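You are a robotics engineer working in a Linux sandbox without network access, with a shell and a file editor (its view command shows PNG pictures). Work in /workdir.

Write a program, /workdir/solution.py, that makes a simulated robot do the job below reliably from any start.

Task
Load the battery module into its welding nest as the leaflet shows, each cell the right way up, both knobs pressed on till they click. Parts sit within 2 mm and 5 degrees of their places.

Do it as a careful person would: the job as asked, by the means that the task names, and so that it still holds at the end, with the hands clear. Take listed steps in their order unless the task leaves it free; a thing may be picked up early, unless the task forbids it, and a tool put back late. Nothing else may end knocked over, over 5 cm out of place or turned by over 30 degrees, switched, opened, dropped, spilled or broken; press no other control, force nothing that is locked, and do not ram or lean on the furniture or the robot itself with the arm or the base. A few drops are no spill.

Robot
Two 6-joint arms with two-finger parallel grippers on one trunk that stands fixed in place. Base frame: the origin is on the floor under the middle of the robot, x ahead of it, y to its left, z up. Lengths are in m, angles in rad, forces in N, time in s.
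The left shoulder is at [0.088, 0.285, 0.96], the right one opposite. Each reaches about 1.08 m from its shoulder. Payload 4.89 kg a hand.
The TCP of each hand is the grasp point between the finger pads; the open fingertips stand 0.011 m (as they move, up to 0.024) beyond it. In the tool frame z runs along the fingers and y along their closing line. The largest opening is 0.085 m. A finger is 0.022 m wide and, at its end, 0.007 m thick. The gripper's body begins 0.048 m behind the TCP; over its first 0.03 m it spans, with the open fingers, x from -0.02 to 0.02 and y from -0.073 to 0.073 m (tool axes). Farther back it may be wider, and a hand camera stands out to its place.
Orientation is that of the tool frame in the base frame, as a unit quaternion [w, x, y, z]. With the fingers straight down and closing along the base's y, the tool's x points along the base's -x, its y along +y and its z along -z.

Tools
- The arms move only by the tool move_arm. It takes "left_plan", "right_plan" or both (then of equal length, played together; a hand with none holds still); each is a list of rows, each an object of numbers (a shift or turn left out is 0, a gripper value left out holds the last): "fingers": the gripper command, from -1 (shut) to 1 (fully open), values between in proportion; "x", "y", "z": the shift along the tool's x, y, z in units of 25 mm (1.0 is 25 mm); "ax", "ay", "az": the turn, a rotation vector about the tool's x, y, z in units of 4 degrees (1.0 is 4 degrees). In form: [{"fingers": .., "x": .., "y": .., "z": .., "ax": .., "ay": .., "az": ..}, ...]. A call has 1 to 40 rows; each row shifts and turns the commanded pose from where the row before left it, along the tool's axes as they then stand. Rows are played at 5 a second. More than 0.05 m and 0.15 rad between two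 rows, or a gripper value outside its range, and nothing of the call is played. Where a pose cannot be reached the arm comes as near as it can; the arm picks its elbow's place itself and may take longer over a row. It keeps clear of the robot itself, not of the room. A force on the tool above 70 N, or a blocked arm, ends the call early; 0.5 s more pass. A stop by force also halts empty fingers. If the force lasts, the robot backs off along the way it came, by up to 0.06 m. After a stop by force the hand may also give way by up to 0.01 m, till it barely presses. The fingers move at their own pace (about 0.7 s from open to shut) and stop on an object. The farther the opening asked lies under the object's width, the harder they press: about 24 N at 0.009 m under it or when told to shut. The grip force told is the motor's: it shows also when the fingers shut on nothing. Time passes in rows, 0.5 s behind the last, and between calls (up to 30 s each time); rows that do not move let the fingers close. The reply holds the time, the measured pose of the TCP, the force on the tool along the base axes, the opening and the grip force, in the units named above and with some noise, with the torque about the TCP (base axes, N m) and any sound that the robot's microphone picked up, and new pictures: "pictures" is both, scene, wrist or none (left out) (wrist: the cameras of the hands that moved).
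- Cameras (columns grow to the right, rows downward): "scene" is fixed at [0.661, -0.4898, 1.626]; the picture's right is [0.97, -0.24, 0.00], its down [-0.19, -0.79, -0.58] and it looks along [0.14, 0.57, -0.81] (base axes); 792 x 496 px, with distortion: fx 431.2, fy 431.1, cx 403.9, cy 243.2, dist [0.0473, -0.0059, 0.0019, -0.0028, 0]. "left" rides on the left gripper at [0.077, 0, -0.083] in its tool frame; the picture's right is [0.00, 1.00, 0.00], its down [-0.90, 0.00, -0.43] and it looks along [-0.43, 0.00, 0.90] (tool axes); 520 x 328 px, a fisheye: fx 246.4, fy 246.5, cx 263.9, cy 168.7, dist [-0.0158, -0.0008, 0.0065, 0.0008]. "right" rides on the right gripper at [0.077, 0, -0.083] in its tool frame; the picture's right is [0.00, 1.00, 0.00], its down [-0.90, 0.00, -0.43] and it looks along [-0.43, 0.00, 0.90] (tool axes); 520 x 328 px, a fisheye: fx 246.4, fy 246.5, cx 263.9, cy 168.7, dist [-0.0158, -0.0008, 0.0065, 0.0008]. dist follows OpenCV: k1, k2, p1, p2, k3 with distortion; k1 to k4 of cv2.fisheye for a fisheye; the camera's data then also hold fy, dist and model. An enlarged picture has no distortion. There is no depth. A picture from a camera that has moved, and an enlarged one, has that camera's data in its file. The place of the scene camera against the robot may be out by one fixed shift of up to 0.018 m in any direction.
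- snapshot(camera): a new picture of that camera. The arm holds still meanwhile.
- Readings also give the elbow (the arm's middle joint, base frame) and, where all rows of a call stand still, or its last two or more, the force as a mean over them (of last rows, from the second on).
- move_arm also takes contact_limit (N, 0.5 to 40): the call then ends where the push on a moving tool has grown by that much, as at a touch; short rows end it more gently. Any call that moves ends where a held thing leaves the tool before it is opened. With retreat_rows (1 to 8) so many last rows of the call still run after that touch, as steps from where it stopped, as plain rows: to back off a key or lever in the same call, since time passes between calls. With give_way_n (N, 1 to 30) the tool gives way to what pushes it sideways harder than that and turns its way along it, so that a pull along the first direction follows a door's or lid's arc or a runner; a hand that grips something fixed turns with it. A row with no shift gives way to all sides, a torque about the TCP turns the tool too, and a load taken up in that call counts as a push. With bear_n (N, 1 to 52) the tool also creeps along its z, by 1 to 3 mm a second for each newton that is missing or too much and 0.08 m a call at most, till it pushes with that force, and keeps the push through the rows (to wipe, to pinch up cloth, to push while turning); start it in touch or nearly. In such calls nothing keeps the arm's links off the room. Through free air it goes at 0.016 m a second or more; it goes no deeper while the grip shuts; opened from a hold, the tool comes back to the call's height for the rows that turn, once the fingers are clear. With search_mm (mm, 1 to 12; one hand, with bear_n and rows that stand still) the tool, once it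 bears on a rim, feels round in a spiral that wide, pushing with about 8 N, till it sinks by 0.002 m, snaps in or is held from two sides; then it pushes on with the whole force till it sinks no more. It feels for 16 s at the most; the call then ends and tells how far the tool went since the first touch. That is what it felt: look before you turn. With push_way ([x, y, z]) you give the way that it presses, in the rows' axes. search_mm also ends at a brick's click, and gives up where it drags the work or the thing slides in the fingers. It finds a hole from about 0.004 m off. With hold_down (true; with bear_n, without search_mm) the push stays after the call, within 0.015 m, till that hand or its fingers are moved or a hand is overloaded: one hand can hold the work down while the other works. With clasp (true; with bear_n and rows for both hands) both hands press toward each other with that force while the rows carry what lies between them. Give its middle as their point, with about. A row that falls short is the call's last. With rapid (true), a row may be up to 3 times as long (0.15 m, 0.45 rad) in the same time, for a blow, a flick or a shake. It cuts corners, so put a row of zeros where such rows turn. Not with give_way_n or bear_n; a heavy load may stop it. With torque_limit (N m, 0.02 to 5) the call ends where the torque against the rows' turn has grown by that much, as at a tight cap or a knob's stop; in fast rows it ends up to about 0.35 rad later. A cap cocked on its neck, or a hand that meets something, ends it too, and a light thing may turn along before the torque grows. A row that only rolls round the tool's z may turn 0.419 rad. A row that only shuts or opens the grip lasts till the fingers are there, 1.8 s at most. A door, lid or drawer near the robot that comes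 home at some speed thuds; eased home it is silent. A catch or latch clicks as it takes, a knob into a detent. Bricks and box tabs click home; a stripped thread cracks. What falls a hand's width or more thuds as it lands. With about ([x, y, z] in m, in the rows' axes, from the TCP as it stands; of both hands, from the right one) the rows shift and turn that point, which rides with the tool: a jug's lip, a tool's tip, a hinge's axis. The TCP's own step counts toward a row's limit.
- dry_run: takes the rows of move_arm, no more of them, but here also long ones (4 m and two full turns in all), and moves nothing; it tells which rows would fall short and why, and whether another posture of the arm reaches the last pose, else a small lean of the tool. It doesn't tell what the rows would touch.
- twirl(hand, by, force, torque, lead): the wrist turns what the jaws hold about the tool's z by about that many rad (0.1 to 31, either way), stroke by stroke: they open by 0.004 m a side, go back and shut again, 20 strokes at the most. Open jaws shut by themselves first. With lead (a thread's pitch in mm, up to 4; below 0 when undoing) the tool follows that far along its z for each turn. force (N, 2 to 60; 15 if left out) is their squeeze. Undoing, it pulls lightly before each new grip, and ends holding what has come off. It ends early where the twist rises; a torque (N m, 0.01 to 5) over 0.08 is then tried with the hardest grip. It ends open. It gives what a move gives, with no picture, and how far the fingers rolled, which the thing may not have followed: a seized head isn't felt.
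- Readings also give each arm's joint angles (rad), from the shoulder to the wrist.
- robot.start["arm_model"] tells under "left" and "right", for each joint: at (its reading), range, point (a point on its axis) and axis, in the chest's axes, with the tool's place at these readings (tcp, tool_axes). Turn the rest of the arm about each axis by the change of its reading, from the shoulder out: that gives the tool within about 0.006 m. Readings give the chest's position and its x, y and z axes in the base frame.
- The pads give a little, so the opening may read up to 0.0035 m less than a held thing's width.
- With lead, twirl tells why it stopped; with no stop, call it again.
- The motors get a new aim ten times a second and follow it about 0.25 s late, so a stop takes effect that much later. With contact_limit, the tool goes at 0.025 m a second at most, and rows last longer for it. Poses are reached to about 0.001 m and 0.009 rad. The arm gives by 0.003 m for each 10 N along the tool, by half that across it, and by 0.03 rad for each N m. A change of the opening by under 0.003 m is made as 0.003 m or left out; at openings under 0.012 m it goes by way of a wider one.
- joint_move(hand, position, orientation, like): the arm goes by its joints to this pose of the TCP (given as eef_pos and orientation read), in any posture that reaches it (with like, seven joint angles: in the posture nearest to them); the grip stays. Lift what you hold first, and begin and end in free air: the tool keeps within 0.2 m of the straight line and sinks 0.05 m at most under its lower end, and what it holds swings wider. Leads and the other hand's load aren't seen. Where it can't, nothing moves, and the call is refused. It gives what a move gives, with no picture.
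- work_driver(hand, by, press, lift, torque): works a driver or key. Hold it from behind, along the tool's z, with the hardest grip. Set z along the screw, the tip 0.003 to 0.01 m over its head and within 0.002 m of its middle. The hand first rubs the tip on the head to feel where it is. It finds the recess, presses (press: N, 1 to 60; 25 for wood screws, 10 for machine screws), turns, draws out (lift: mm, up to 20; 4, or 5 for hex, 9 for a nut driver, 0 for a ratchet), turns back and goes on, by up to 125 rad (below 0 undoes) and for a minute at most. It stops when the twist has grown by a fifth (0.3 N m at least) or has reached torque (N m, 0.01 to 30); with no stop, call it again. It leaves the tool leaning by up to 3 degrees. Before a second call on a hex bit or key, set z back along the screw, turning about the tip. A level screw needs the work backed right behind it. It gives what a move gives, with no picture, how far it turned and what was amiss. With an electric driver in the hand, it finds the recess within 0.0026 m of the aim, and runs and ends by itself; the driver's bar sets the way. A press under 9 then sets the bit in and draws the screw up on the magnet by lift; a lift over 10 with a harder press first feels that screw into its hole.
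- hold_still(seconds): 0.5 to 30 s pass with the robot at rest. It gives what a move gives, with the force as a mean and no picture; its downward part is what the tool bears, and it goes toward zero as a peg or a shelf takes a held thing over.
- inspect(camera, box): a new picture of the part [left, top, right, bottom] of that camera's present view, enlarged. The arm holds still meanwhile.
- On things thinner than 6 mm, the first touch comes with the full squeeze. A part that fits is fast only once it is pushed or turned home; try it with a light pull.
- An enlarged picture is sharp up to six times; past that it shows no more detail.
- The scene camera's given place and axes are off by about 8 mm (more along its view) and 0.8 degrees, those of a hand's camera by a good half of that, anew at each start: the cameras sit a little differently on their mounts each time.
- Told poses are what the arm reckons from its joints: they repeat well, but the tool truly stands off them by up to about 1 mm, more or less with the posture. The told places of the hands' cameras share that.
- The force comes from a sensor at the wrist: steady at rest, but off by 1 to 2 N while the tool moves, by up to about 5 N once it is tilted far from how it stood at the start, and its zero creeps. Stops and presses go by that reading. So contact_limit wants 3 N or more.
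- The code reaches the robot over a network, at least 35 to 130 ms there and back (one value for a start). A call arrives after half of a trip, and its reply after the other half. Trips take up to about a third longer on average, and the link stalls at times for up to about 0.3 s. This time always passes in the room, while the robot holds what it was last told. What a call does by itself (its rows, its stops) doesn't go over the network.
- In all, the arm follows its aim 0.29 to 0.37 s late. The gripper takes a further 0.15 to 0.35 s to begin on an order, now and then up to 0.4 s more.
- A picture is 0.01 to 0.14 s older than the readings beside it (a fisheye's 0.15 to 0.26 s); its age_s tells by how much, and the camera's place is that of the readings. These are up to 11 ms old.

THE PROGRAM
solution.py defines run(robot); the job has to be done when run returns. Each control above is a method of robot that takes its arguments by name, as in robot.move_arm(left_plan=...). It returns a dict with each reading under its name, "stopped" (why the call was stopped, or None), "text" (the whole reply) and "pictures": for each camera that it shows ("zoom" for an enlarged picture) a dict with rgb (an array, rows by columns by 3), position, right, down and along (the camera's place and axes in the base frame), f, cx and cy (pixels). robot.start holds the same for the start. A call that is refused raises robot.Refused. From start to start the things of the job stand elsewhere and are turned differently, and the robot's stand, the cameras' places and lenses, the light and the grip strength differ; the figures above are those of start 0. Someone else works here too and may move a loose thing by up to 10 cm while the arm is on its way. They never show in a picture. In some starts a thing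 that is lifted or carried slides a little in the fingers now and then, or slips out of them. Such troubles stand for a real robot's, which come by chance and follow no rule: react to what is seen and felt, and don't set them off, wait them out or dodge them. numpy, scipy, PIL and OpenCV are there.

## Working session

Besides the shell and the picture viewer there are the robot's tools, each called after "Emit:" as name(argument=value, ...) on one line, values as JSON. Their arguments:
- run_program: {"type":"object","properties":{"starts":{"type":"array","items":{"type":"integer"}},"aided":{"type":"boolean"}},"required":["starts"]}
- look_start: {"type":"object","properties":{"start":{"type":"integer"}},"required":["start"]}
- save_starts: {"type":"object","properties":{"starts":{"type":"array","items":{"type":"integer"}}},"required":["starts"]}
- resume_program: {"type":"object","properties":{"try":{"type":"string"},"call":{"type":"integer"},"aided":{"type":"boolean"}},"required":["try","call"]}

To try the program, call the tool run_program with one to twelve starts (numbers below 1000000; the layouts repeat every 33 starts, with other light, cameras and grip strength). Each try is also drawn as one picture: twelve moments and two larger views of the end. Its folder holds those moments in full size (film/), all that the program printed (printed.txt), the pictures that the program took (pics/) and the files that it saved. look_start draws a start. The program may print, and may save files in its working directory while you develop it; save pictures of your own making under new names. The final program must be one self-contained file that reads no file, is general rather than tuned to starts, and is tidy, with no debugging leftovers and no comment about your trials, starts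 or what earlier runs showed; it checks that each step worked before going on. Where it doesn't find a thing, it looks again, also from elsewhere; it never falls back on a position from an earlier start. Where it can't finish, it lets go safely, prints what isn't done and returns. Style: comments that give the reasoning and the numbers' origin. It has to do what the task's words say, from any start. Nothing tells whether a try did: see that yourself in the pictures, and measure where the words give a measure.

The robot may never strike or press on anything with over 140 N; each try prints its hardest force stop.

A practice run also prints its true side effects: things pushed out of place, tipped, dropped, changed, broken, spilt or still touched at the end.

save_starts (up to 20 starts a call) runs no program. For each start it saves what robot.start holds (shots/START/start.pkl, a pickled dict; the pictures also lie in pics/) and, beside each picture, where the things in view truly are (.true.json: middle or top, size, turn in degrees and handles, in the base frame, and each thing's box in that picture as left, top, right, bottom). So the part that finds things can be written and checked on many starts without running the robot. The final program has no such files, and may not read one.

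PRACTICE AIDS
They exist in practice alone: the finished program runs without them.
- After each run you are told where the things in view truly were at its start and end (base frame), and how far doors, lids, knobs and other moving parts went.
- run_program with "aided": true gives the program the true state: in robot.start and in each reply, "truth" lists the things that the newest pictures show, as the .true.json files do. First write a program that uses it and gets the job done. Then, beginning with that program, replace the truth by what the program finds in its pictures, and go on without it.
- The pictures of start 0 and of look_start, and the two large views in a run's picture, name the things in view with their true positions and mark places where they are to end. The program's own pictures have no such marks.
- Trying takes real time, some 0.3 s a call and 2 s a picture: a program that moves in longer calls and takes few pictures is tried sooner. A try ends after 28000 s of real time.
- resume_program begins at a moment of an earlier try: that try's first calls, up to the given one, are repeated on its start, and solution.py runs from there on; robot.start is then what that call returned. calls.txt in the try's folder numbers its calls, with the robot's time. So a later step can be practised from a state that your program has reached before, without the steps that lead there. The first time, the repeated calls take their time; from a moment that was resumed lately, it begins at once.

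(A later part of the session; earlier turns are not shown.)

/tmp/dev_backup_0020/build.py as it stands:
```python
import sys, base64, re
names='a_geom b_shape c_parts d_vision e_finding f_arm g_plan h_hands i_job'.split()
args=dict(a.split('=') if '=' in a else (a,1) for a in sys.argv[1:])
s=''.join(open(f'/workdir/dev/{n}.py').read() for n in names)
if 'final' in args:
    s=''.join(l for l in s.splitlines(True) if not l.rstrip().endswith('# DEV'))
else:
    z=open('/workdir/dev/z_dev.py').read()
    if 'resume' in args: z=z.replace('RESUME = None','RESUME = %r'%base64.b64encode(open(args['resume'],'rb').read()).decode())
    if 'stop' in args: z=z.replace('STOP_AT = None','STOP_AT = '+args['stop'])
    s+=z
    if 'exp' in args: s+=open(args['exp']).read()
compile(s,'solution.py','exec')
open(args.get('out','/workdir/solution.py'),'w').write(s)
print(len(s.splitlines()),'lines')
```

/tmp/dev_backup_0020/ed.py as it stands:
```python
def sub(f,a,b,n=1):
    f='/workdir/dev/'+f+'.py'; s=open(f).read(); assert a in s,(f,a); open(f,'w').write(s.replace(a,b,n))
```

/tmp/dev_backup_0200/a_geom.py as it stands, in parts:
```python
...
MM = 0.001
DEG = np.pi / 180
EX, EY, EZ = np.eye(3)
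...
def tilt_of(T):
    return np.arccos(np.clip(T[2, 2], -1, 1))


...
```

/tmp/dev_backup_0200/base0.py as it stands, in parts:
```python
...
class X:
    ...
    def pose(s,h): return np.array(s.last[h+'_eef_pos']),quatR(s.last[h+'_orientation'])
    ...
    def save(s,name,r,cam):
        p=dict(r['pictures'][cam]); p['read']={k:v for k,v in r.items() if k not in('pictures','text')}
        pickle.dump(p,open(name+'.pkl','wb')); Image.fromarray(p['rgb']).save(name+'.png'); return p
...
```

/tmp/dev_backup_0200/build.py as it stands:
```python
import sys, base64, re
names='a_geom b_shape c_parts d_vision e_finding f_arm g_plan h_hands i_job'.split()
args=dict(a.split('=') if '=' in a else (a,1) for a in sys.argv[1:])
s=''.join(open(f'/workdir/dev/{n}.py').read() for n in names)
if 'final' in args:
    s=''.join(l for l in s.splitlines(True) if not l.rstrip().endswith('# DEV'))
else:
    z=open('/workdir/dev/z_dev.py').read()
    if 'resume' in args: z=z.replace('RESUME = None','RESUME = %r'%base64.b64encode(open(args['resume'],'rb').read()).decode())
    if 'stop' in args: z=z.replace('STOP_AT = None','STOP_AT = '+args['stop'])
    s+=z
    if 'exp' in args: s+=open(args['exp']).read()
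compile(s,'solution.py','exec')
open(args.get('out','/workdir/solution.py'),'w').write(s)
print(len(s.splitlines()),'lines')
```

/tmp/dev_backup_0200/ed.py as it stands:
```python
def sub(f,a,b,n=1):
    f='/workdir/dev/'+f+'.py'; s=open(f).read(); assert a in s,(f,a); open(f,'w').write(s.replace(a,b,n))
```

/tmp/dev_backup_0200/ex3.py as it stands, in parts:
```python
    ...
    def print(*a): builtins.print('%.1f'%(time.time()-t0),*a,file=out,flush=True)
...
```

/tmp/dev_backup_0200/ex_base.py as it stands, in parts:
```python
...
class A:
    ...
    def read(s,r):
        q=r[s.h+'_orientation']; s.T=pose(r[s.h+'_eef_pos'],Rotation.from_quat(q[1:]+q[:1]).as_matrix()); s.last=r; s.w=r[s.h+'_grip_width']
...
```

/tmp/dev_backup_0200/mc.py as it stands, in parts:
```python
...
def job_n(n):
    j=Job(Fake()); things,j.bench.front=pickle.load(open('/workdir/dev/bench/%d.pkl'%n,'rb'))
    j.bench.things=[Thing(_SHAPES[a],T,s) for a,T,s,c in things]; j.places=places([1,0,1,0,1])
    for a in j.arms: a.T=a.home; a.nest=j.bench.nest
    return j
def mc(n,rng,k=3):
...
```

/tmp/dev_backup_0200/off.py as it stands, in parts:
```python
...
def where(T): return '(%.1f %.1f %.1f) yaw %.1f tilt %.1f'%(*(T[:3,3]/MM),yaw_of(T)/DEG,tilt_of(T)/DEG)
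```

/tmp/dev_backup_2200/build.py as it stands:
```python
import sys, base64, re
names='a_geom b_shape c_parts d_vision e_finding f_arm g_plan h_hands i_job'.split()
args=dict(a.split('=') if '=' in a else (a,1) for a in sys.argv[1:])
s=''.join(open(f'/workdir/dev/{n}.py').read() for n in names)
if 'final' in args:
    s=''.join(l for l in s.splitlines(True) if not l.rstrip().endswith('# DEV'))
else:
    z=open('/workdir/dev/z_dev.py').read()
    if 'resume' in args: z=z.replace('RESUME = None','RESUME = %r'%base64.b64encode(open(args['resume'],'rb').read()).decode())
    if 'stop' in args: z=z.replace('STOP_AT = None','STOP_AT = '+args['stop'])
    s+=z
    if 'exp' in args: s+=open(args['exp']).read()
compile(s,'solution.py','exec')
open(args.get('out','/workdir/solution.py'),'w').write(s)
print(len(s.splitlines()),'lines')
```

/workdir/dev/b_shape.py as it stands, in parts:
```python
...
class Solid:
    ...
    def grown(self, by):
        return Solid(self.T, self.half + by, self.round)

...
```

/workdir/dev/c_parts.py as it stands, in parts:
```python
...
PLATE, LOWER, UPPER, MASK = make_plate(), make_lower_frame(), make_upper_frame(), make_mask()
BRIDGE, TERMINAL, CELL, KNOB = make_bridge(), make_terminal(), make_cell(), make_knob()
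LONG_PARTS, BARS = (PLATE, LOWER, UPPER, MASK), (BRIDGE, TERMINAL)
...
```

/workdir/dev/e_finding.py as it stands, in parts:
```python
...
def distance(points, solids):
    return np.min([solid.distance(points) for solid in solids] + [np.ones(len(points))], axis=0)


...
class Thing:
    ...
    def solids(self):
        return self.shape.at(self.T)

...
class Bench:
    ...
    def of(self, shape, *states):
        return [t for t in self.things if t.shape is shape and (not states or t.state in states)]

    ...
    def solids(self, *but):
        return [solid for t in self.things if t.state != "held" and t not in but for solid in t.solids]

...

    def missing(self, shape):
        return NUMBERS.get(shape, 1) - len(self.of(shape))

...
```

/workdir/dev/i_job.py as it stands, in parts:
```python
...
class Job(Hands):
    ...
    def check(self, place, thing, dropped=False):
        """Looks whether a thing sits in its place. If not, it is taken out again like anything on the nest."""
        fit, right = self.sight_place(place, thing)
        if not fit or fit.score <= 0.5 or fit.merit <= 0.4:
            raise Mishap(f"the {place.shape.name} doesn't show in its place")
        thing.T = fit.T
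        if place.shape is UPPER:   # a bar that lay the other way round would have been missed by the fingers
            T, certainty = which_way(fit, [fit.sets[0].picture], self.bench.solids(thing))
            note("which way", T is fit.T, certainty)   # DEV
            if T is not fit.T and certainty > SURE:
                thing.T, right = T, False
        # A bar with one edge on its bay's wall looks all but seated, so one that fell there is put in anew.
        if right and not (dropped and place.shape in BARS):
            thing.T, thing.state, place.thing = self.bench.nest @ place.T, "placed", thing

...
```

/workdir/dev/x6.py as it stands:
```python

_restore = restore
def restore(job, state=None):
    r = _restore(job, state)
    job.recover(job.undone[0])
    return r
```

```bash
cd /workdir; export OPENBLAS_NUM_THREADS=1; python3 - <<'EOF'
exec(open('/workdir/dev/mc.py').read().split("def mc(")[0])
j=job_n(90)
for t in j.bench.things:
    if t.shape is not CELL: print(t.shape.name, where(t.T))
j=job_n(57)
for t in j.bench.things:
    if t.shape is not CELL: print(t.shape.name, where(t.T))
EOF
```

```text
nest (834.6 -39.0 755.0) yaw -90.0 tilt 0.0
leaflet (1038.0 -68.8 742.1) yaw -93.6 tilt 60.9
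insulating plate (734.8 -309.8 751.3) yaw -90.1 tilt 1.4
upper cell frame (636.2 -335.7 740.0) yaw 96.3 tilt 11.5
lower cell frame (902.5 -269.4 748.2) yaw -97.9 tilt 0.7
welding mask (696.7 296.4 739.9) yaw -109.6 tilt 0.0
cell tray (854.5 236.4 740.0) yaw -89.8 tilt 0.0
rails (829.4 -310.4 740.0) yaw -0.1 tilt 0.0
bridge bus bar (650.3 -28.0 739.9) yaw 95.9 tilt 0.0
bridge bus bar (929.5 -26.7 739.9) yaw 165.6 tilt 0.0
terminal bus bar (652.0 -38.1 745.3) yaw -84.1 tilt 153.6
knob (716.8 -51.9 740.0) yaw 0.0 tilt 0.1
knob (690.4 -125.9 740.0) yaw 0.0 tilt 0.0
nest (833.9 -39.9 755.1) yaw -90.0 tilt 0.0
leaflet (1037.2 -68.9 742.6) yaw -93.7 tilt 60.6
insulating plate (734.2 -309.4 750.0) yaw -89.9 tilt 0.6
upper cell frame (638.0 -335.4 739.9) yaw 96.2 tilt 0.0
lower cell frame (901.5 -269.1 749.6) yaw -97.6 tilt 0.9
welding mask (696.4 296.4 740.0) yaw -109.7 tilt 0.0
cell tray (854.4 236.0 740.1) yaw -89.9 tilt 0.0
rails (828.9 -309.8 740.0) yaw -0.0 tilt 0.0
bridge bus bar (649.5 -29.3 740.0) yaw 95.7 tilt 0.0
bridge bus bar (928.5 -27.4 740.0) yaw 164.9 tilt 0.0
terminal bus bar (952.6 -176.9 740.0) yaw -164.6 tilt 0.0
knob (717.6 -53.1 740.0) yaw 0.0 tilt 0.0
knob (689.5 -126.6 740.0) yaw -0.0 tilt 0.0
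```

```bash
cd /workdir; ls runs/028_start92 | head -20; ls runs/028_start92/film | tail -4; cat runs/028_start92/printed.txt; ls runs/028_start92/pics | tail -5; grep -a "fetch bridge\|put .*bridge\|put welding\|MISHAP\|sight bridge\|found bridge\|side bridge\|certainty" runs/028_start92/log.txt | cut -c1-230
```

```text
calls.txt
film
film.png
fits
log.txt
meta
pics
printed.txt
solution.py
08_558s.png
09_695s.png
10_909s.png
11_988s.png
Trying again: the fingers missed the bridge bus bar
The module is loaded and both knobs have clicked.
505_zoom.png
510_zoom.json
510_zoom.png
517_zoom.json
517_zoom.png
  81 c28 t38 found bridge bus bar (731.3 14.0 739.9) yaw 76.1 tilt 0.0 score 1.00 merit 1.00 sure 0.17
  81 c28 t38 found bridge bus bar (643.8 -330.5 739.9) yaw 5.0 tilt 0.0 score 0.97 merit 0.97 sure 0.16
 665 c310 t698 certainty 0.22128367
 738 c356 t776 fetch bridge bus bar (644.1 -330.0 739.7) yaw 5.2 tilt 0.0 right G(-0 3 29) pitch -10 heading -85 open 18 gap 0.0 cost 0.16+0.38
 740 c358 t779 fit sight bridge bus bar score 1.00 merit 1.00 n 99 moved [-0.1 0.1 -0.0 | -0.07 0.06 -0.34] err [0.1 0.3 0.5 | 0.28 0.27 0.28] (644.0 -329.9 739.7) yaw 4.9 tilt 0.1 pics [358]
 745 c362 t789 MISHAP the fingers missed the bridge bus bar
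 762 c379 t809 found bridge bus bar (732.2 14.4 739.9) yaw 76.4 tilt 0.0 score 1.00 merit 1.00 sure 0.14
 762 c379 t809 found bridge bus bar (615.3 -402.7 740.0) yaw 0.7 tilt 0.0 score 0.98 merit 0.98 sure 0.20
 766 c379 t809 fetch bridge bus bar (731.4 14.3 739.7) yaw 76.0 tilt 0.0 left G(-0 3 29) pitch -10 heading 166 open 18 gap 0.0 cost 0.16+0.28
 771 c381 t817 fit sight bridge bus bar score 1.00 merit 1.00 n 99 moved [0.5 -1.2 0.5 | -0.03 0.00 0.08] err [0.1 0.3 0.5 | 0.27 0.28 0.31] (732.7 14.5 740.2) yaw 76.1 tilt 0.0 pics [381]
 775 c384 t826 put left bridge bus bar left G(-0 4 30) pitch -10 heading -180 open 18 gap 1.5 cost 0.00+0.28
 786 c393 t838 fetch bridge bus bar (615.3 -402.7 740.0) yaw 0.7 tilt 0.0 right G(-0 2 29) pitch -5 heading -89 open 18 gap 0.0 cost 0.04+0.39
 790 c396 t846 fit sight bridge bus bar score 1.00 merit 1.00 n 97 moved [0.5 1.0 -0.2 | -0.07 0.03 0.10] err [0.1 0.3 0.5 | 0.28 0.27 0.28] (615.8 -401.7 739.8) yaw 0.8 tilt 0.1 pics [396]
 794 c399 t854 put middle bridge bus bar right G(-0 1 29) pitch -5 heading -180 open 18 gap 1.5 cost 0.00+0.72
 833 c416 t890 put welding mask left G(15 0 29) pitch -20 heading 90 open 68 gap 0.0 cost 0.00+0.52
```

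View /workdir/runs/028_start92/film.png

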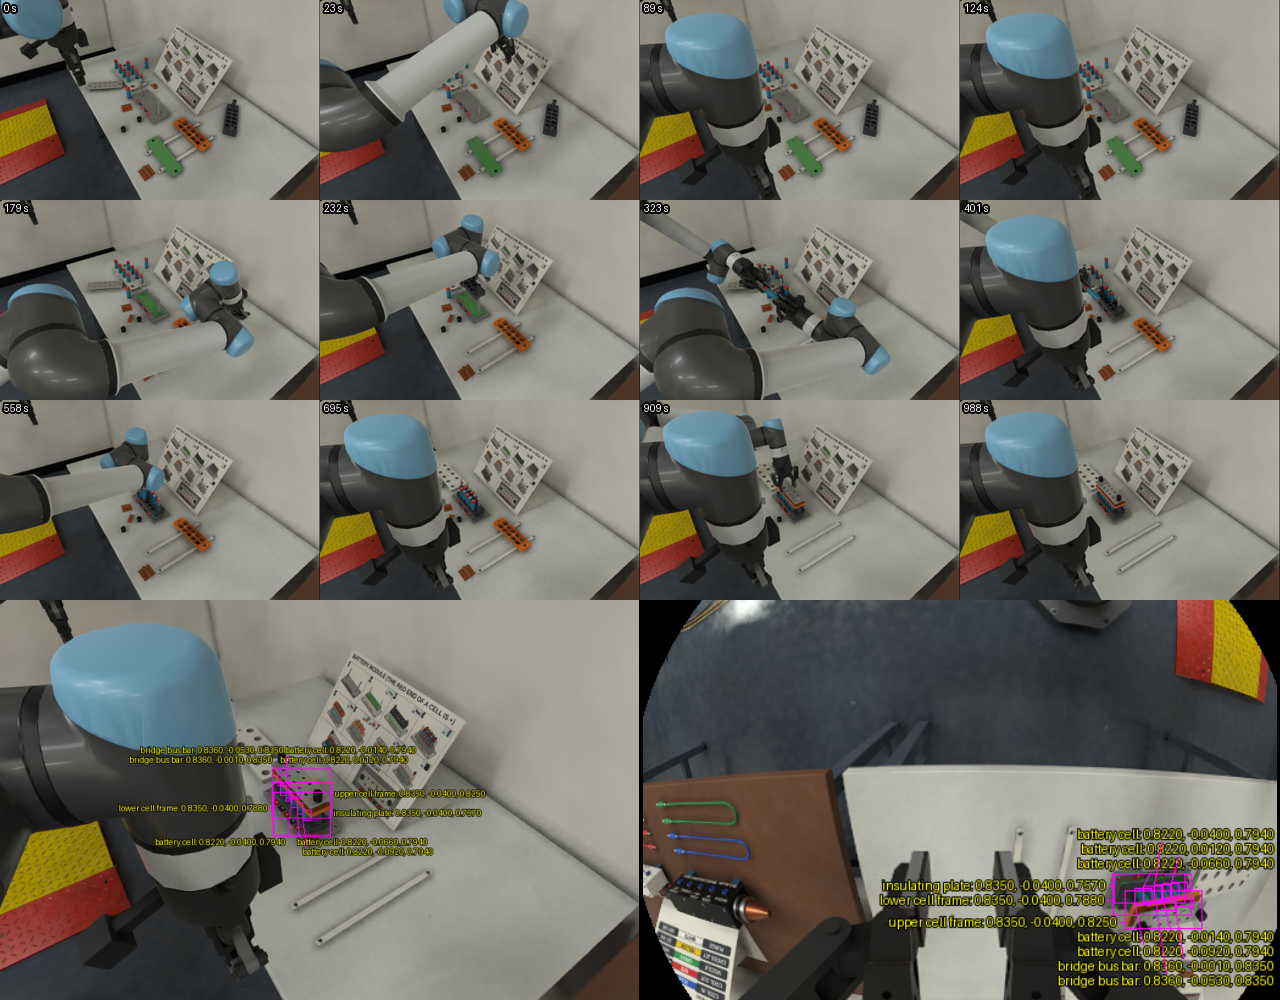

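```bash
cd /workdir; grep -ah "knob height.*snap" runs/0{27,28,36,37}_*/log.txt | awk '{print $6}' | sort -n | uniq -c | tr '\n' ';'; echo; sed -n '/put welding mask/,$p' runs/028_start92/log.txt | cut -c1-210 | head -90
```

```text
      1 -2.2;      1 -0.9;      2 -0.6;      2 -0.5;      2 -0.4;      3 -0.3;      2 -0.2;      3 -0.1;      3 -0.0;      2 0.0;      3 0.1;      5 0.2;      8 0.3;      9 0.4;      7 0.5;     10 0.6;      4 0.7;      4 0.8;      7 0.9;      3 1.0;      2 1.2;
 833 c416 t890 put welding mask left G(15 0 29) pitch -20 heading 90 open 68 gap 0.0 cost 0.00+0.52
 836 c417 t893    l 14r  (836.0 -25.6 906.7) err [0.6 0.8 0.7 | 0.00 0.02 -0.20] F [0.1, 0.5, -2.9] M [-0.06, 0.04, -0.01] w 56.0 20.7  
 837 c418 t893 fit load welding mask score 0.83 merit 0.81 n 222 moved [-0.2 -0.1 0.7 | -0.05 0.19 -0.04] err [0.4 0.1 0.2 | 0.38 0.16 0.14] (836.2 -40.4 878.2) yaw 90.4 tilt 0.2 pics [418]
 839 c419 t895    l 6r {'contact_limit': 4} (835.1 -25.6 884.6) err [0.0 -0.1 -0.4 | -0.03 -0.17 -0.15] F [0.0, 0.4, -3.4] M [-0.05, 0.05, -0.01] w 56.0 20.6  
 839 c420 t895 fit load welding mask score 0.83 merit 0.81 n 222 moved [0.1 -0.0 0.1 | -0.05 -0.04 -0.01] err [0.4 0.2 0.2 | 0.38 0.15 0.14] (835.3 -40.3 856.1) yaw 90.4 tilt 0.1 pics [420]
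 841 c421 t897    l 5r {'contact_limit': 4} (835.5 -25.8 879.0) err [0.1 0.3 0.2 | 0.49 0.20 0.27] F [-0.1, 0.7, -2.9] M [-0.07, 0.01, 0.02] w 56.0 20.2  
 842 c422 t899    l 5r {'contact_limit': 10} (835.5 -25.9 873.4) err [-0.3 0.0 -0.6 | -0.11 0.08 -0.15] F [-0.8, 0.4, -1.7] M [-0.02, 0.01, 0.11] w 56.0 21.5  
 842 c422 t899    lower 14.2 [-0.7  -0.3   1.2   0.05  0.    0.09]
 843 c423 t900    l 4r  (835.4 -26.0 873.0) err [0.1 0.0 0.4 | -0.23 -0.16 0.31] F [-0.9, 0.6, -1.9] M [-0.05, -0.01, 0.06] w 56.0 20.8  
 843 c423 t900    lower 13.8 [-0.8  -0.1   1.    0.02 -0.02  0.04]
 844 c424 t902    l 4r {'contact_limit': 10} (835.3 -26.0 871.4) err [0.1 -0.1 0.3 | 0.00 0.00 0.00] F [-0.9, 0.8, -3.2] M [-0.08, -0.02, 0.04] w 56.0 21.2  
 844 c424 t902    lower 12.2 [-0.8   0.1  -0.3  -0.01 -0.03  0.02]
 846 c425 t903    l 4r {'contact_limit': 10} (835.0 -26.3 870.8) err [-0.3 -0.3 -0.0 | 0.00 0.00 0.00] F [-0.7, 1.0, -2.9] M [-0.07, -0.01, 0.05] w 56.0 20.9  
 846 c425 t903    lower 11.6 [-0.6   0.3   0.    0.   -0.02  0.03]
 847 c426 t905    l 4r {'contact_limit': 10} (835.2 -26.1 868.8) err [0.1 0.2 -0.2 | 0.00 0.00 0.00] F [-0.9, 1.0, -3.0] M [-0.02, -0.06, 0.08] w 56.0 20.6  
 847 c426 t905    lower 9.6 [-0.8   0.3  -0.1   0.05 -0.07  0.06]
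 848 c427 t905 fit load welding mask score 0.81 merit 0.78 n 216 moved [0.4 0.1 0.2 | 0.00 -1.02 -0.03] err [0.4 0.1 0.2 | 0.37 0.15 0.13] (835.2 -40.2 840.4) yaw 90.0 tilt 1.1 pics [427]
 859 c428 t909    l 13r {'contact_limit': 10} (835.2 -25.9 860.7) err [-1.5 0.0 -4.7 | -0.01 -0.33 -0.08] F [-0.7, 0.7, 0.0] M [-0.14, -0.05, 0.01] w 56.0 20.4 stopped in row 13 (left hand): the force on the to
 859 c428 t909 height 1.9 gap 0.0 off [-0.1 -0.0 0.0 | 0.06 0.80 0.12]
 862 c429 t910    l 1r  (835.2 -25.9 860.7) err [0.0 0.0 0.0 | 0.00 0.00 0.00] F [-0.4, 0.5, -0.6] M [-0.1, -0.01, 0.01] w 62.7 0.0  
 863 c430 t912    l 4r  (835.5 -25.9 906.4) err [0.0 0.2 0.0 | 0.00 0.00 0.00] F [-0.7, 0.6, -0.6] M [-0.13, -0.07, 0.02] w 62.7 0.1  
 864 c431 t912 fit seated welding mask score 0.88 merit 0.85 n 219 moved [-0.2 -0.1 1.9 | 0.10 -0.03 -0.06] err [0.3 0.2 0.3 | 0.61 0.21 0.14] (835.2 -40.2 832.6) yaw -89.9 tilt 0.1 pics [431]
 864 c431 t912 === checkpoint left knob
 864 c431 t912 fetch knob (656.5 -106.2 740.0) yaw 0.0 tilt 0.0 left G(3 0 36) pitch -10 heading 75 open 34 gap 0.0 cost 0.16+0.17
 866 c432 t914    l 6r  (657.4 -103.3 863.5) err [-0.0 0.1 0.1 | -0.11 0.11 -0.22] F [0.4, 0.6, -0.4] M [-0.09, 0.08, 0.01] w 33.6 0.1  
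 866 c433 t914 fit sight knob score 0.91 merit 0.91 n 58 moved [1.1 -0.1 0.1 | 0.02 -0.00 -0.00] err [0.2 0.4 0.6 | 0.30 0.29 4.00] (657.6 -106.3 740.1) yaw -0.0 tilt 0.0 pics [433]
 869 c434 t919    l 22r {'contact_limit': 4} (658.4 -103.6 775.6) err [-0.3 0.1 0.1 | 0.01 -0.00 0.34] F [0.4, 0.4, -0.1] M [-0.05, 0.08, 0.02] w 33.6 0.0  
 869 c435 t920    l 1r  (658.5 -103.6 775.7) err [0.0 0.1 -0.1 | 0.00 0.00 0.00] F [0.4, 0.4, -0.1] M [-0.07, 0.07, 0.02] w 22.1 20.8  
 871 c436 t923    l 9r  (658.3 -103.1 863.2) err [0.2 -0.1 0.3 | -0.04 -0.00 -0.23] F [0.1, 0.6, -0.5] M [-0.11, 0.04, 0.01] w 22.1 21.2  
 871 c436 t923 put left knob left G(3 0 36) pitch -10 heading 90 open 34 gap 0.0 cost 0.00+0.12
 872 c437 t925    l 7r  (835.1 42.0 913.6) err [-0.3 0.1 0.4 | 0.10 0.19 -0.05] F [-0.2, 0.5, -0.5] M [-0.1, 0.0, 0.0] w 22.1 21.1  
 873 c438 t925 loose load [-0.8 -0.1 0.1 | 0.01 0.10 -0.00] 0.91 firm 0.76
 873 c438 t925 fit load knob score 0.76 merit 0.65 n 55 moved [-0.3 -0.0 0.1 | -0.00 -0.09 0.00] err [0.3 0.2 0.2 | 0.49 0.49 0.50] (835.1 38.9 878.1) yaw 90.2 tilt 0.3 pics [438]
 873 c438 t925 fit stack stack score 0.71 merit 0.32 n 268 moved [0.8 -0.1 0.5 | -0.00 -0.00 0.12] err [0.2 0.2 0.3 | 0.05 0.05 0.15] (835.1 -41.3 754.9) yaw -89.9 tilt 0.0 pics [438]
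 875 c439 t927    l 8r {'contact_limit': 4} (835.9 42.0 901.3) err [0.1 0.9 0.0 | 0.04 -0.28 0.38] F [0.0, 1.0, -0.7] M [-0.19, 0.02, 0.01] w 22.1 21.2  
 876 c440 t929    l 5r {'contact_limit': 10} (836.0 42.0 895.2) err [-0.1 0.1 -0.4 | 0.00 0.00 0.00] F [-0.2, 0.9, -0.6] M [-0.15, -0.02, 0.0] w 22.1 21.1  
 876 c440 t929    lower 8.9 [-0.2  -0.1   0.1   0.04 -0.04 -0.01]
 877 c441 t930    l 11r {'contact_limit': 10} (835.6 42.2 894.5) err [-1.8 -0.4 -11.0 | 0.00 0.00 0.00] F [-0.5, 1.2, -0.4] M [-0.11, 0.06, 0.0] w 22.1 20.9 stopped in row 4 (left hand): the force on the tool c
 877 c441 t930 height 8.2 gap 0.0 off [0.2 0.6 -0.0 | 0.04 -0.28 0.38]
 878 c442 t932    l 3r {'contact_limit': 20} (835.6 42.1 900.8) err [-0.0 0.0 0.5 | 0.00 0.00 0.00] F [0.0, 0.2, -0.6] M [-0.05, 0.0, -0.02] w 22.1 20.8  
 879 c443 t933    l 3r {'contact_limit': 4} (835.0 41.2 906.8) err [-0.8 0.0 -0.3 | -0.00 -0.28 -0.10] F [0.2, 0.7, -0.8] M [-0.12, 0.05, -0.05] w 22.1 20.5  
 880 c444 t933 loose load [-0.4 -0.0 0.0 | -0.01 0.22 -0.00] 0.91 firm 0.87
 880 c444 t933 fit load knob score 0.87 merit 0.74 n 55 moved [-0.3 -0.0 0.1 | -0.00 -0.06 0.00] err [0.3 0.2 0.2 | 0.49 0.49 0.50] (835.1 37.5 871.4) yaw 90.2 tilt 0.2 pics [444]
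 880 c444 t933 fit stack stack score 0.78 merit 0.34 n 263 moved [0.6 -0.1 0.5 | -0.00 0.00 0.01] err [0.3 0.2 0.4 | 0.05 0.05 0.15] (835.0 -41.1 754.9) yaw -90.0 tilt 0.0 pics [444]
 881 c445 t935    l 5r {'contact_limit': 4} (834.7 42.8 900.9) err [0.4 -0.3 0.3 | 0.05 0.51 -0.29] F [0.3, 0.6, -0.4] M [-0.11, 0.04, 0.0] w 22.1 20.8  
 882 c446 t936    l 5r {'contact_limit': 10} (834.6 42.6 895.7) err [-0.4 -0.1 -0.9 | 0.00 0.00 0.00] F [-0.2, 0.6, -0.3] M [-0.09, -0.02, 0.0] w 22.1 20.7  
 882 c446 t936    lower 9.4 [-0.5   0.    0.1   0.02 -0.06  0.  ]
 884 c447 t939    l 12r {'contact_limit': 10} (835.1 42.3 888.7) err [-1.2 0.5 -5.3 | 0.00 0.00 0.00] F [0.1, 0.0, 0.9] M [-0.09, 0.04, -0.01] w 22.1 20.8 stopped in row 10 (left hand): the force on the tool ch
 884 c447 t939 height 2.4 gap 0.0 off [-0.1 0.1 0.0 | 0.05 0.51 -0.29]
 886 c448 t942    l 20r {'contact_limit': 12} (835.1 42.2 888.7) err [-2.3 -0.0 -13.1 | 0.00 0.00 0.00] F [-0.5, 0.1, 1.0] M [-0.05, 0.0, 0.0] w 22.1 20.8 stopped in row 12 (left hand): the force on the tool ch
 886 c448 t942 knob height 2.4 
 890 c449 t946    l 20r {'contact_limit': 22} (835.1 42.0 886.3) err [-2.0 -0.0 -10.7 | -0.32 -0.32 0.03] F [-2.8, 1.1, 20.4] M [-0.11, 0.12, 0.0] w 22.1 20.3 heard: snap 
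 890 c449 t946 knob height 0.0 heard: snap
 891 c450 t949    l 1r  (835.1 42.0 886.3) err [0.0 0.0 0.0 | 0.00 0.00 0.00] F [0.3, 0.4, -0.5] M [-0.08, 0.05, 0.0] w 28.8 0.1  
 892 c451 t950    l 3r  (835.3 41.9 902.5) err [1.9 0.2 11.3 | 0.32 0.32 -0.03] F [0.0, 0.5, -0.5] M [-0.1, 0.01, 0.0] w 28.8 0.0  
 893 c452 t950 fit seated knob score 0.91 merit 0.91 n 74 moved [0.0 0.1 1.7 | 0.06 -0.13 -0.00] err [0.6 0.2 0.7 | 0.94 1.42 1.50] (835.2 38.8 852.6) yaw -90.0 tilt 0.2 pics [452]
 893 c452 t950 === checkpoint right knob
 893 c452 t950 fetch knob (743.8 -93.5 740.0) yaw -0.0 tilt 0.0 right G(0 0 35) pitch -0 heading -150 open 34 gap 0.0 cost 0.00+0.32
 895 c453 t954    l 17r  (520.0 450.3 1078.5) err [0.0 0.3 1.5 | 0.00 -0.11 -0.00] F [0.6, 0.2, -0.2] M [-0.05, 0.09, 0.01] w 28.8 0.2  
 898 c454 t958    r 15r  (744.1 -92.5 861.9) err [-0.7 0.7 0.6 | -0.06 0.22 0.09] F [-0.3, 0.1, 0.3] M [0.03, -0.03, 0.01] w 34.4 0.0  
 899 c455 t958 fit sight knob score 0.89 merit 0.89 n 56 moved [-0.6 0.2 -0.1 | 0.01 -0.01 0.00] err [0.3 0.2 0.6 | 0.29 0.29 4.00] (743.3 -93.2 740.0) yaw -0.0 tilt 0.0 pics [455]
 902 c456 t964    r 22r {'contact_limit': 4} (743.7 -93.6 775.0) err [-0.2 -0.5 -0.5 | -0.11 -0.02 0.09] F [-0.4, 0.5, 0.8] M [-0.05, -0.04, 0.02] w 34.4 0.1  
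 903 c457 t965    r 1r  (743.7 -93.6 775.1) err [-0.0 0.0 -0.1 | 0.00 0.00 0.00] F [-0.5, 0.5, 1.0] M [-0.06, -0.05, 0.02] w 22.1 21.1  
 905 c458 t967    r 9r  (743.3 -93.6 862.1) err [0.1 -0.3 0.4 | -0.11 -0.02 0.09] F [-0.7, 0.6, -0.2] M [-0.07, -0.06, 0.0] w 22.1 20.6  
 905 c458 t967 put right knob right G(-0 0 35) pitch -0 heading -150 open 34 gap 0.0 cost 0.00+0.11
 907 c459 t970    r 9r  (835.6 -119.2 914.0) err [-0.6 1.1 -0.8 | 0.27 -0.14 -0.17] F [0.0, 0.1, 0.7] M [0.01, 0.02, 0.02] w 22.1 20.8  
 908 c460 t970 loose load [-1.1 0.0 -0.8 | -0.01 0.33 0.00] 0.98 firm 0.92
 908 c460 t970 fit load knob score 0.92 merit 0.77 n 49 moved [-0.1 -0.0 0.0 | -0.01 -0.03 0.00] err [0.2 0.2 0.2 | 0.48 0.48 0.50] (835.7 -119.3 878.9) yaw -149.6 tilt 0.3 pics [460]
 908 c460 t970 fit stack stack score 0.87 merit 0.44 n 306 moved [-0.5 0.0 -0.1 | -0.00 0.00 0.01] err [0.2 0.2 0.4 | 0.05 0.05 0.16] (835.2 -40.1 754.2) yaw -90.0 tilt 0.0 pics [460]
 911 c461 t972    r 8r {'contact_limit': 4} (834.9 -120.3 900.1) err [0.4 -0.1 0.2 | -0.13 0.02 0.05] F [-0.5, 0.3, 1.2] M [-0.03, -0.05, 0.01] w 22.1 21.0  
 912 c462 t974    r 5r {'contact_limit': 10} (834.9 -120.5 893.7) err [0.1 -0.2 0.1 | 0.00 0.00 0.00] F [-0.2, -0.5, 0.3] M [0.08, 0.01, 0.0] w 22.1 21.1  
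 912 c462 t974    lower 8.4 [ 0.3  -0.8  -0.9   0.11  0.06 -0.01]
 914 c463 t977    r 11r {'contact_limit': 10} (835.0 -120.3 887.9) err [-0.2 0.1 -5.6 | 0.03 -0.11 -0.00] F [-3.1, -0.2, 9.9] M [-0.09, -0.08, 0.01] w 22.1 20.3  
 914 c463 t977 height 2.6 gap 0.0 off [0.3 -0.1 -0.0 | -0.10 -0.09 0.05]
 918 c464 t980    r 20r {'contact_limit': 12} (834.8 -120.6 886.2) err [0.3 -0.1 -11.6 | 0.03 -0.11 -0.11] F [-2.0, 0.7, 2.9] M [-0.11, -0.11, 0.02] w 22.1 20.9 heard: snap / stopped in row 13 (right hand): the
 918 c464 t980 knob height 0.9 heard: snap
 919 c465 t982    r 1r  (834.8 -120.6 886.2) err [0.0 0.0 0.0 | 0.00 0.00 0.00] F [-0.8, 0.8, 1.0] M [-0.11, -0.11, 0.02] w 28.5 0.1  
 920 c466 t983    r 3r  (834.6 -120.5 912.9) err [0.1 0.2 0.1 | 0.00 0.00 0.00] F [-0.1, 1.1, 0.4] M [-0.13, 0.01, 0.0] w 28.5 0.1  
 920 c467 t983 fit seated knob score 0.94 merit 0.94 n 62 moved [0.1 0.1 1.0 | 0.02 0.02 -0.00] err [0.3 0.5 1.0 | 1.27 1.02 1.50] (835.2 -120.2 851.3) yaw -90.0 tilt 0.0 pics [467]
 923 c468 t987    r 15r  (521.3 -449.4 1080.9) err [-1.3 0.6 -0.9 | 0.00 -0.11 -0.11] F [-0.3, 0.9, 0.2] M [-0.11, -0.02, -0.01] w 28.5 0.1  
 923 c469 t988    l 2r  (520.1 450.1 1079.3) err [-0.1 0.1 0.7 | -0.11 0.00 0.11] F [0.2, 0.9, -0.4] M [-0.14, 0.03, -0.01] w 28.8 0.1  
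```

```bash
cd /workdir; sed -n '/^def make_upper/,/^def make_bridge/p' dev/c_parts.py; sed -n '/^class Place/,/^def finger/p' dev/c_parts.py | head -50; ls runs/028_start92/fits | tail -12
```

```text
def make_upper_frame():
    s = Shape("upper cell frame")
    s.solids = [block((-92, 92), (-28, 28), (0, 12))]
    s.slab(OUTLINE, (0, 12), WARM)
    s.edge(rectangle((-66, 66), (-28, 28), 1), 16, WARM, crease=False)
    for x, y in POCKETS:
        s.edge(circle(x, y, 10.8, 16), 12, WARM, hole=True, crease=False)
    for x in POSTS:
        s.edge(circle(x, 0, 5.2, 14), 12, WARM, hole=True)
    # Walls 4 mm high part the top into two wide bays for the bridges and a narrow one at the right end.
    s.solids += [block((-66, 66), (25 * side, 28 * side), (11, 16)) for side in (-1, 1)]
    s.solids += [block((x - 1, x + 1), (-28, 28), (11, 16)) for x in (-65, -13, 39, 65)]
    for x, side in itertools.product((-13, 39), (-1, 1)):
        s.edge(line((x + 0.9 * side, -24), (x + 0.9 * side, 24), 16, (side, 0)), 16, PLAIN, faint=True)
    s.twin = spin(EZ, np.pi)
    return s


def make_mask():
    s = Shape("welding mask")   # a 5 mm plate on ten nozzles
    s.solids = [block((-92, 92), (-28, 28), (15, 20)), block((-59, 59), (-20, 20), (0, 15))]
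    s.turns = EITHER_WAY
    s.slab(rectangle((-92, 92), (-28, 28), 6, 5), (15, 20), PLAIN)
    for x, y in POCKETS:
        s.edge(circle(x, y, 4, 12), 20, LIGHT, hole=True, paint=True)
        s.edge(circle(x, y, 3.8, 8), 0, LIGHT, face=-1, hole=True, paint=True)
    for x, (z, face) in itertools.product(POSTS, ((20, 1), (15, -1))):
        s.edge(circle(x, 0, 5.3, 14), z, PLAIN, face, hole=True, paint=True)
    return s


def make_bridge():
class Place:
    """Where a part belongs, in the nest's axes. It meets its guide (post, pocket, bay) entry above its seat."""

    def __init__(self, name, shape, x, y, z, entry, gaps=(0,), turned=np.eye(4)):
        self.name, self.shape, self.T = name, shape, shift(x * MM, y * MM, z * MM) @ turned
        self.entry = entry * MM
        self.gaps = np.array(gaps) * MM   # where the fingers have no room, it is let go that high in its guide
        self.thing = None   # the thing that sits there


def places(plus):
    """The leaflet's steps in order; plus tells which columns the nest marks with +."""
    cells = [Place(f"cell {i + 1} of the {row} row", CELL, x, y, 4, 20, (0, 14), tipped(CELL, 0 if plus[i] else 180))
             for row, y in (("back", 13), ("front", -13)) for i, x in enumerate(COLUMNS)]
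    return [Place("insulating plate", PLATE, 0, 0, 0, 107, (0, 2, 3.5)),
            Place("lower cell frame", LOWER, 0, 0, 4, 103), *cells,
            Place("upper cell frame", UPPER, 0, 0, 62, 45),
            Place("terminal bus bar", TERMINAL, 52, 0, 74, 4, (1.5, 2.5)),
            Place("left bridge bus bar", BRIDGE, -39, 0, 74, 4, (1.5, 2.5)),
            Place("middle bridge bus bar", BRIDGE, 13, 0, 74, 4, (1.5, 2.5)),
            Place("welding mask", MASK, 0, 0, 76, 16),
            Place("left knob", KNOB, -80, 0, 96, 11),
            Place("right knob", KNOB, 80, 0, 96, 11)]


# The gripper, in the tool's axes.

def fingertip(opening):
0427_load.jpg
0431_seated.jpg
0433_sight.jpg
0438_load.jpg
0438_stack.jpg
0444_load.jpg
0444_stack.jpg
0452_seated.jpg
0455_sight.jpg
0460_load.jpg
0460_stack.jpg
0467_seated.jpg
```

```bash
cd /workdir; python3 - <<'EOF'
from PIL import Image
import glob
fs=['runs/028_start92/pics/%s_zoom.png'%n for n in ()]
import os
allp=sorted(glob.glob('runs/028_start92/pics/*_zoom.png'))
print([os.path.basename(p) for p in allp[-16:]])
sel=[allp[i] for i in (-14,-13,-12,-11,-10,-9,-5,-2,-1)]
W=Image.new('RGB',(1560,1560))
for i,p in enumerate(sel):
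    W.paste(Image.open(p).convert('RGB').resize((520,520)),(520*(i%3),520*(i//3)))
W.save('view/a.png')
EOF
```

```text
['448_zoom.png', '451_zoom.png', '456_zoom.png', '459_zoom.png', '461_zoom.png', '466_zoom.png', '468_zoom.png', '475_zoom.png', '480_zoom.png', '482_zoom.png', '487_zoom.png', '493_zoom.png', '501_zoom.png', '505_zoom.png', '510_zoom.png', '517_zoom.png']
```

View /workdir/view/a.png

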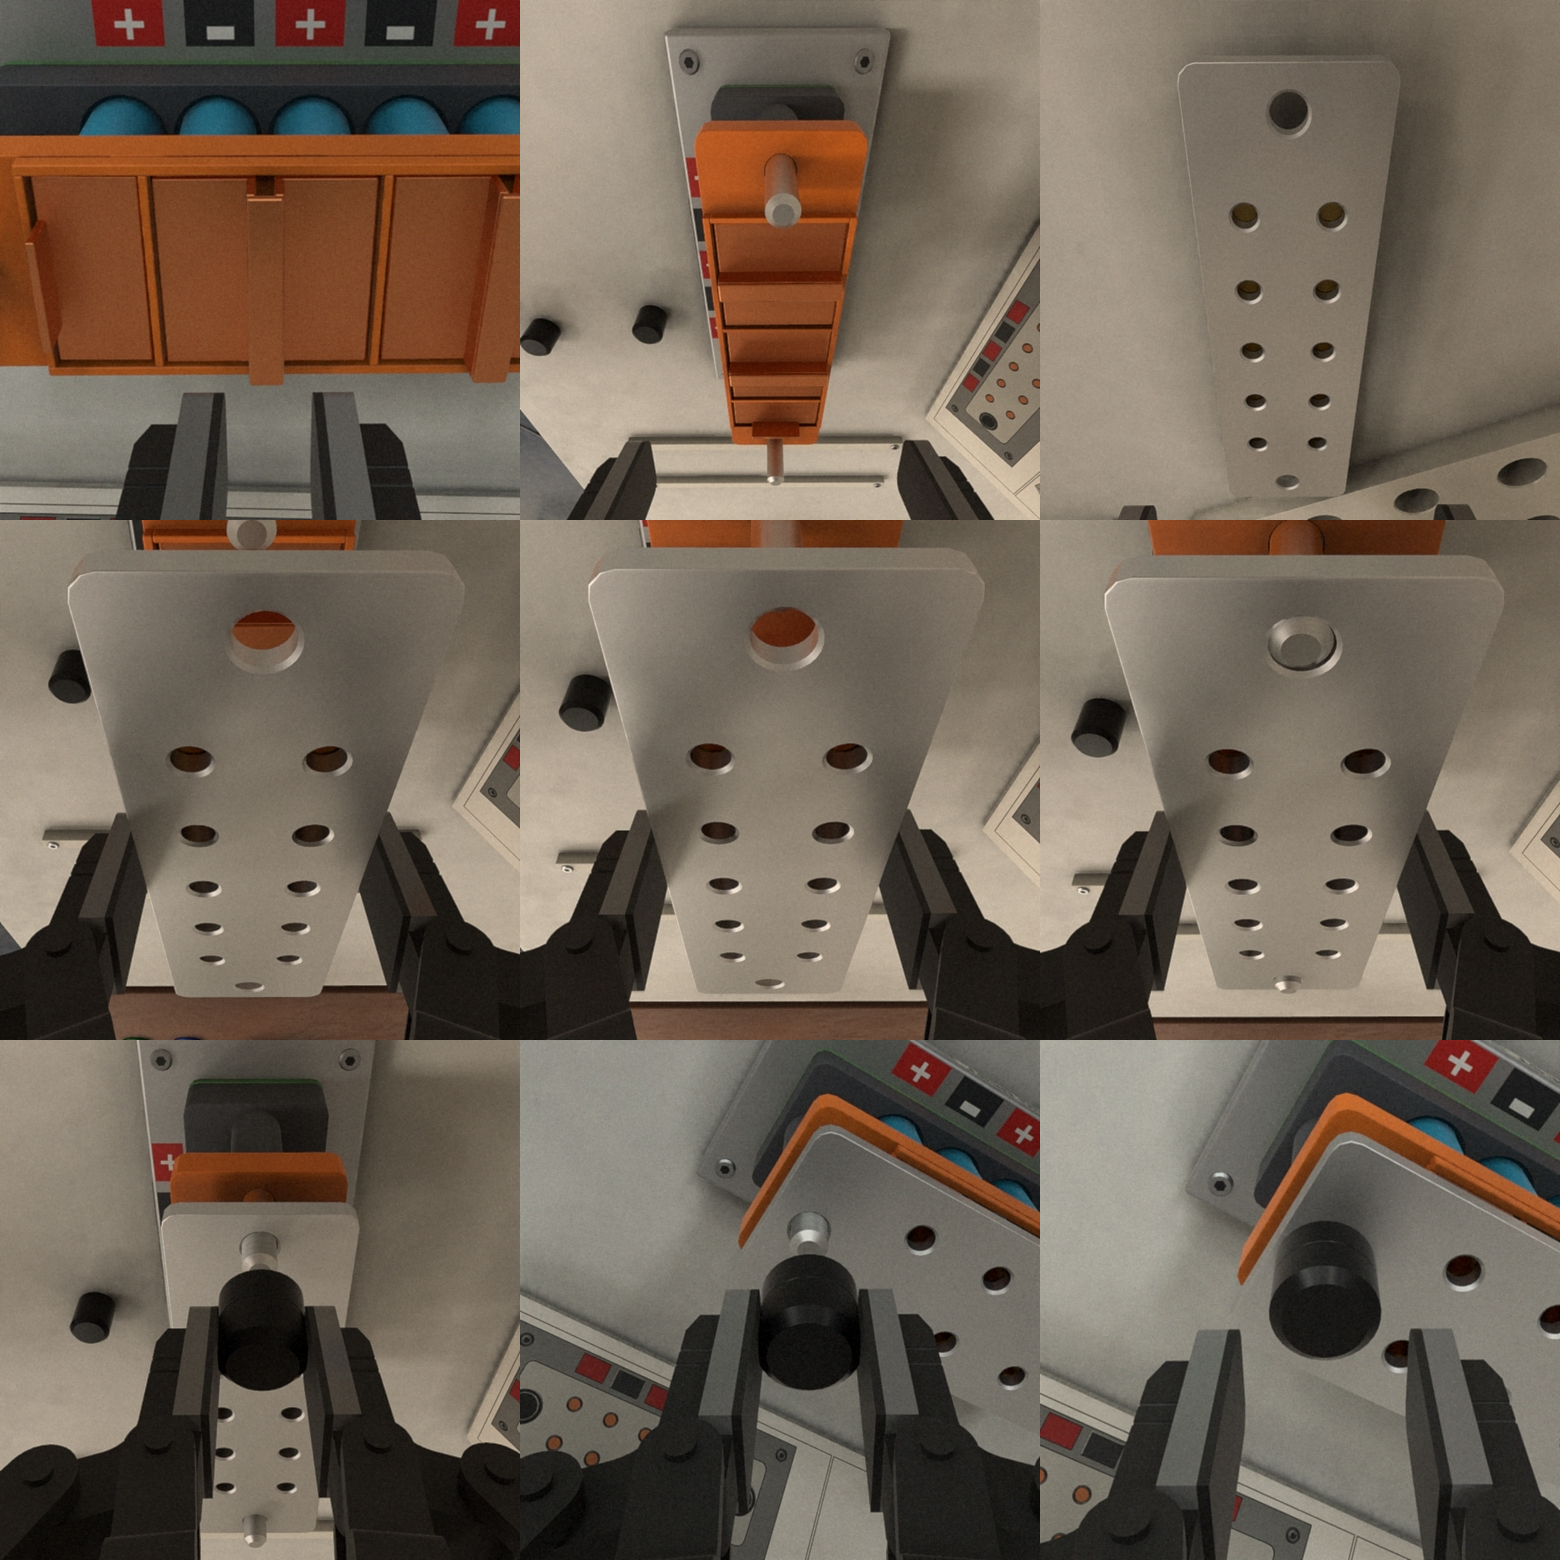

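```bash
cd /workdir; export OPENBLAS_NUM_THREADS=1; cat > /tmp/e1.py <<'EOF'
exec(open('/workdir/dev/ed.py').read())
sub('e_finding','''    def missing(self, shape):''','''    def resting(self, fit):
        """The fit's pose. One view may put a bar 9 mm too high over the orange frame, so it is laid on that frame."""
        T, ray = fit.T, fit.T[:3, 3] - fit.sets[0].picture.eye
        for frame in self.of(UPPER, "placed") if fit.shape in BARS and tilt_of(T) < 12 * DEG else ():
            if distance(T[None, :3, 3], [frame.solids[0].grown(0.02 * EZ)])[0] < 0:
                T = pose(ray * (frame.T[2, 3] + 14 * MM - T[2, 3]) / ray[2]) @ T   # halfway up the bay's walls
        return T

    def missing(self, shape):''')
sub('h_hands','''        else:
            thing.T = fit.T
        for other''','''        else:
            thing.T = self.bench.resting(fit)
        for other''')
sub('i_job','''        thing.T = fit.T
        if place.shape is UPPER:''','''        thing.T = self.bench.resting(fit)
        if place.shape is UPPER:''')
EOF
python3 /tmp/e1.py; python3 dev/build.py resume=runs/037_start117/meta/0447.state exp=dev/x6.py
```

```text
2527 lines
```

Emit:
resume_program(try="037_start117", call=457)

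```text
start 117: the program ran to its end; ended at 1486 s after 227 calls; force stops 0; side effects: none; picture: runs/040_start117/film.png
truly, at the start (base frame, m): insulating plate middle [0.735, -0.26, 0.752], turned -90.0 degrees; lower cell frame middle [0.929, -0.379, 0.775], turned 83.0 degrees; upper cell frame middle [0.812, -0.259, 0.758], turned -92.0 degrees; battery cell middle [0.844, 0.424, 0.775], turned 121.0 degrees; battery cell middle [1.024, 0.328, 0.775], turned 164.0 degrees; battery cell middle [0.828, 0.337, 0.775], turned -90.0 degrees; battery cell middle [0.963, 0.298, 0.775], turned 97.0 degrees; battery cell middle [0.828, 0.285, 0.775], turned -90.0 degrees; battery cell middle [0.882, 0.285, 0.775], turned -90.0 degrees; battery cell middle [0.828, 0.233, 0.775], turned -90.0 degrees; battery cell middle [0.882, 0.233, 0.775], turned -90.0 degrees; battery cell middle [0.69, 0.082, 0.775], turned 31.0 degrees; battery cell middle [0.882, 0.181, 0.775], turned -90.0 degrees; bridge bus bar middle [0.93, -0.052, 0.746], turned 30.0 degrees; bridge bus bar middle [0.755, 0.028, 0.746], turned -171.0 degrees; terminal bus bar middle [0.718, 0.137, 0.746], turned -108.0 degrees
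truly, at the end (base frame, m): insulating plate middle [0.835, 0.01, 0.757], turned 90.0 degrees; lower cell frame middle [0.835, 0.01, 0.788], turned 90.0 degrees; upper cell frame middle [0.835, 0.01, 0.825], turned -90.0 degrees; battery cell middle [0.822, -0.042, 0.794], turned 19.0 degrees; battery cell middle [0.822, -0.016, 0.794], turned 59.0 degrees; battery cell middle [0.822, 0.036, 0.794], turned -37.0 degrees; battery cell middle [0.822, 0.01, 0.794], turned -7.0 degrees; battery cell middle [0.848, 0.01, 0.794], turned 16.0 degrees; battery cell middle [0.822, 0.062, 0.794], turned 175.0 degrees; bridge bus bar middle [0.835, 0.049, 0.835], turned 90.0 degrees; bridge bus bar middle [0.834, -0.003, 0.835], turned 90.0 degrees; terminal bus bar middle [0.834, -0.042, 0.835], turned -90.0 degrees; welding mask middle [0.835, 0.01, 0.841], turned -90.0 degrees; lock knob middle [0.835, 0.09, 0.863], turned -69.0 degrees; lock knob middle [0.835, -0.07, 0.863], turned 106.0 degrees
Trying again: no bridge bus bar was found
The module is loaded and both knobs have clicked.
```

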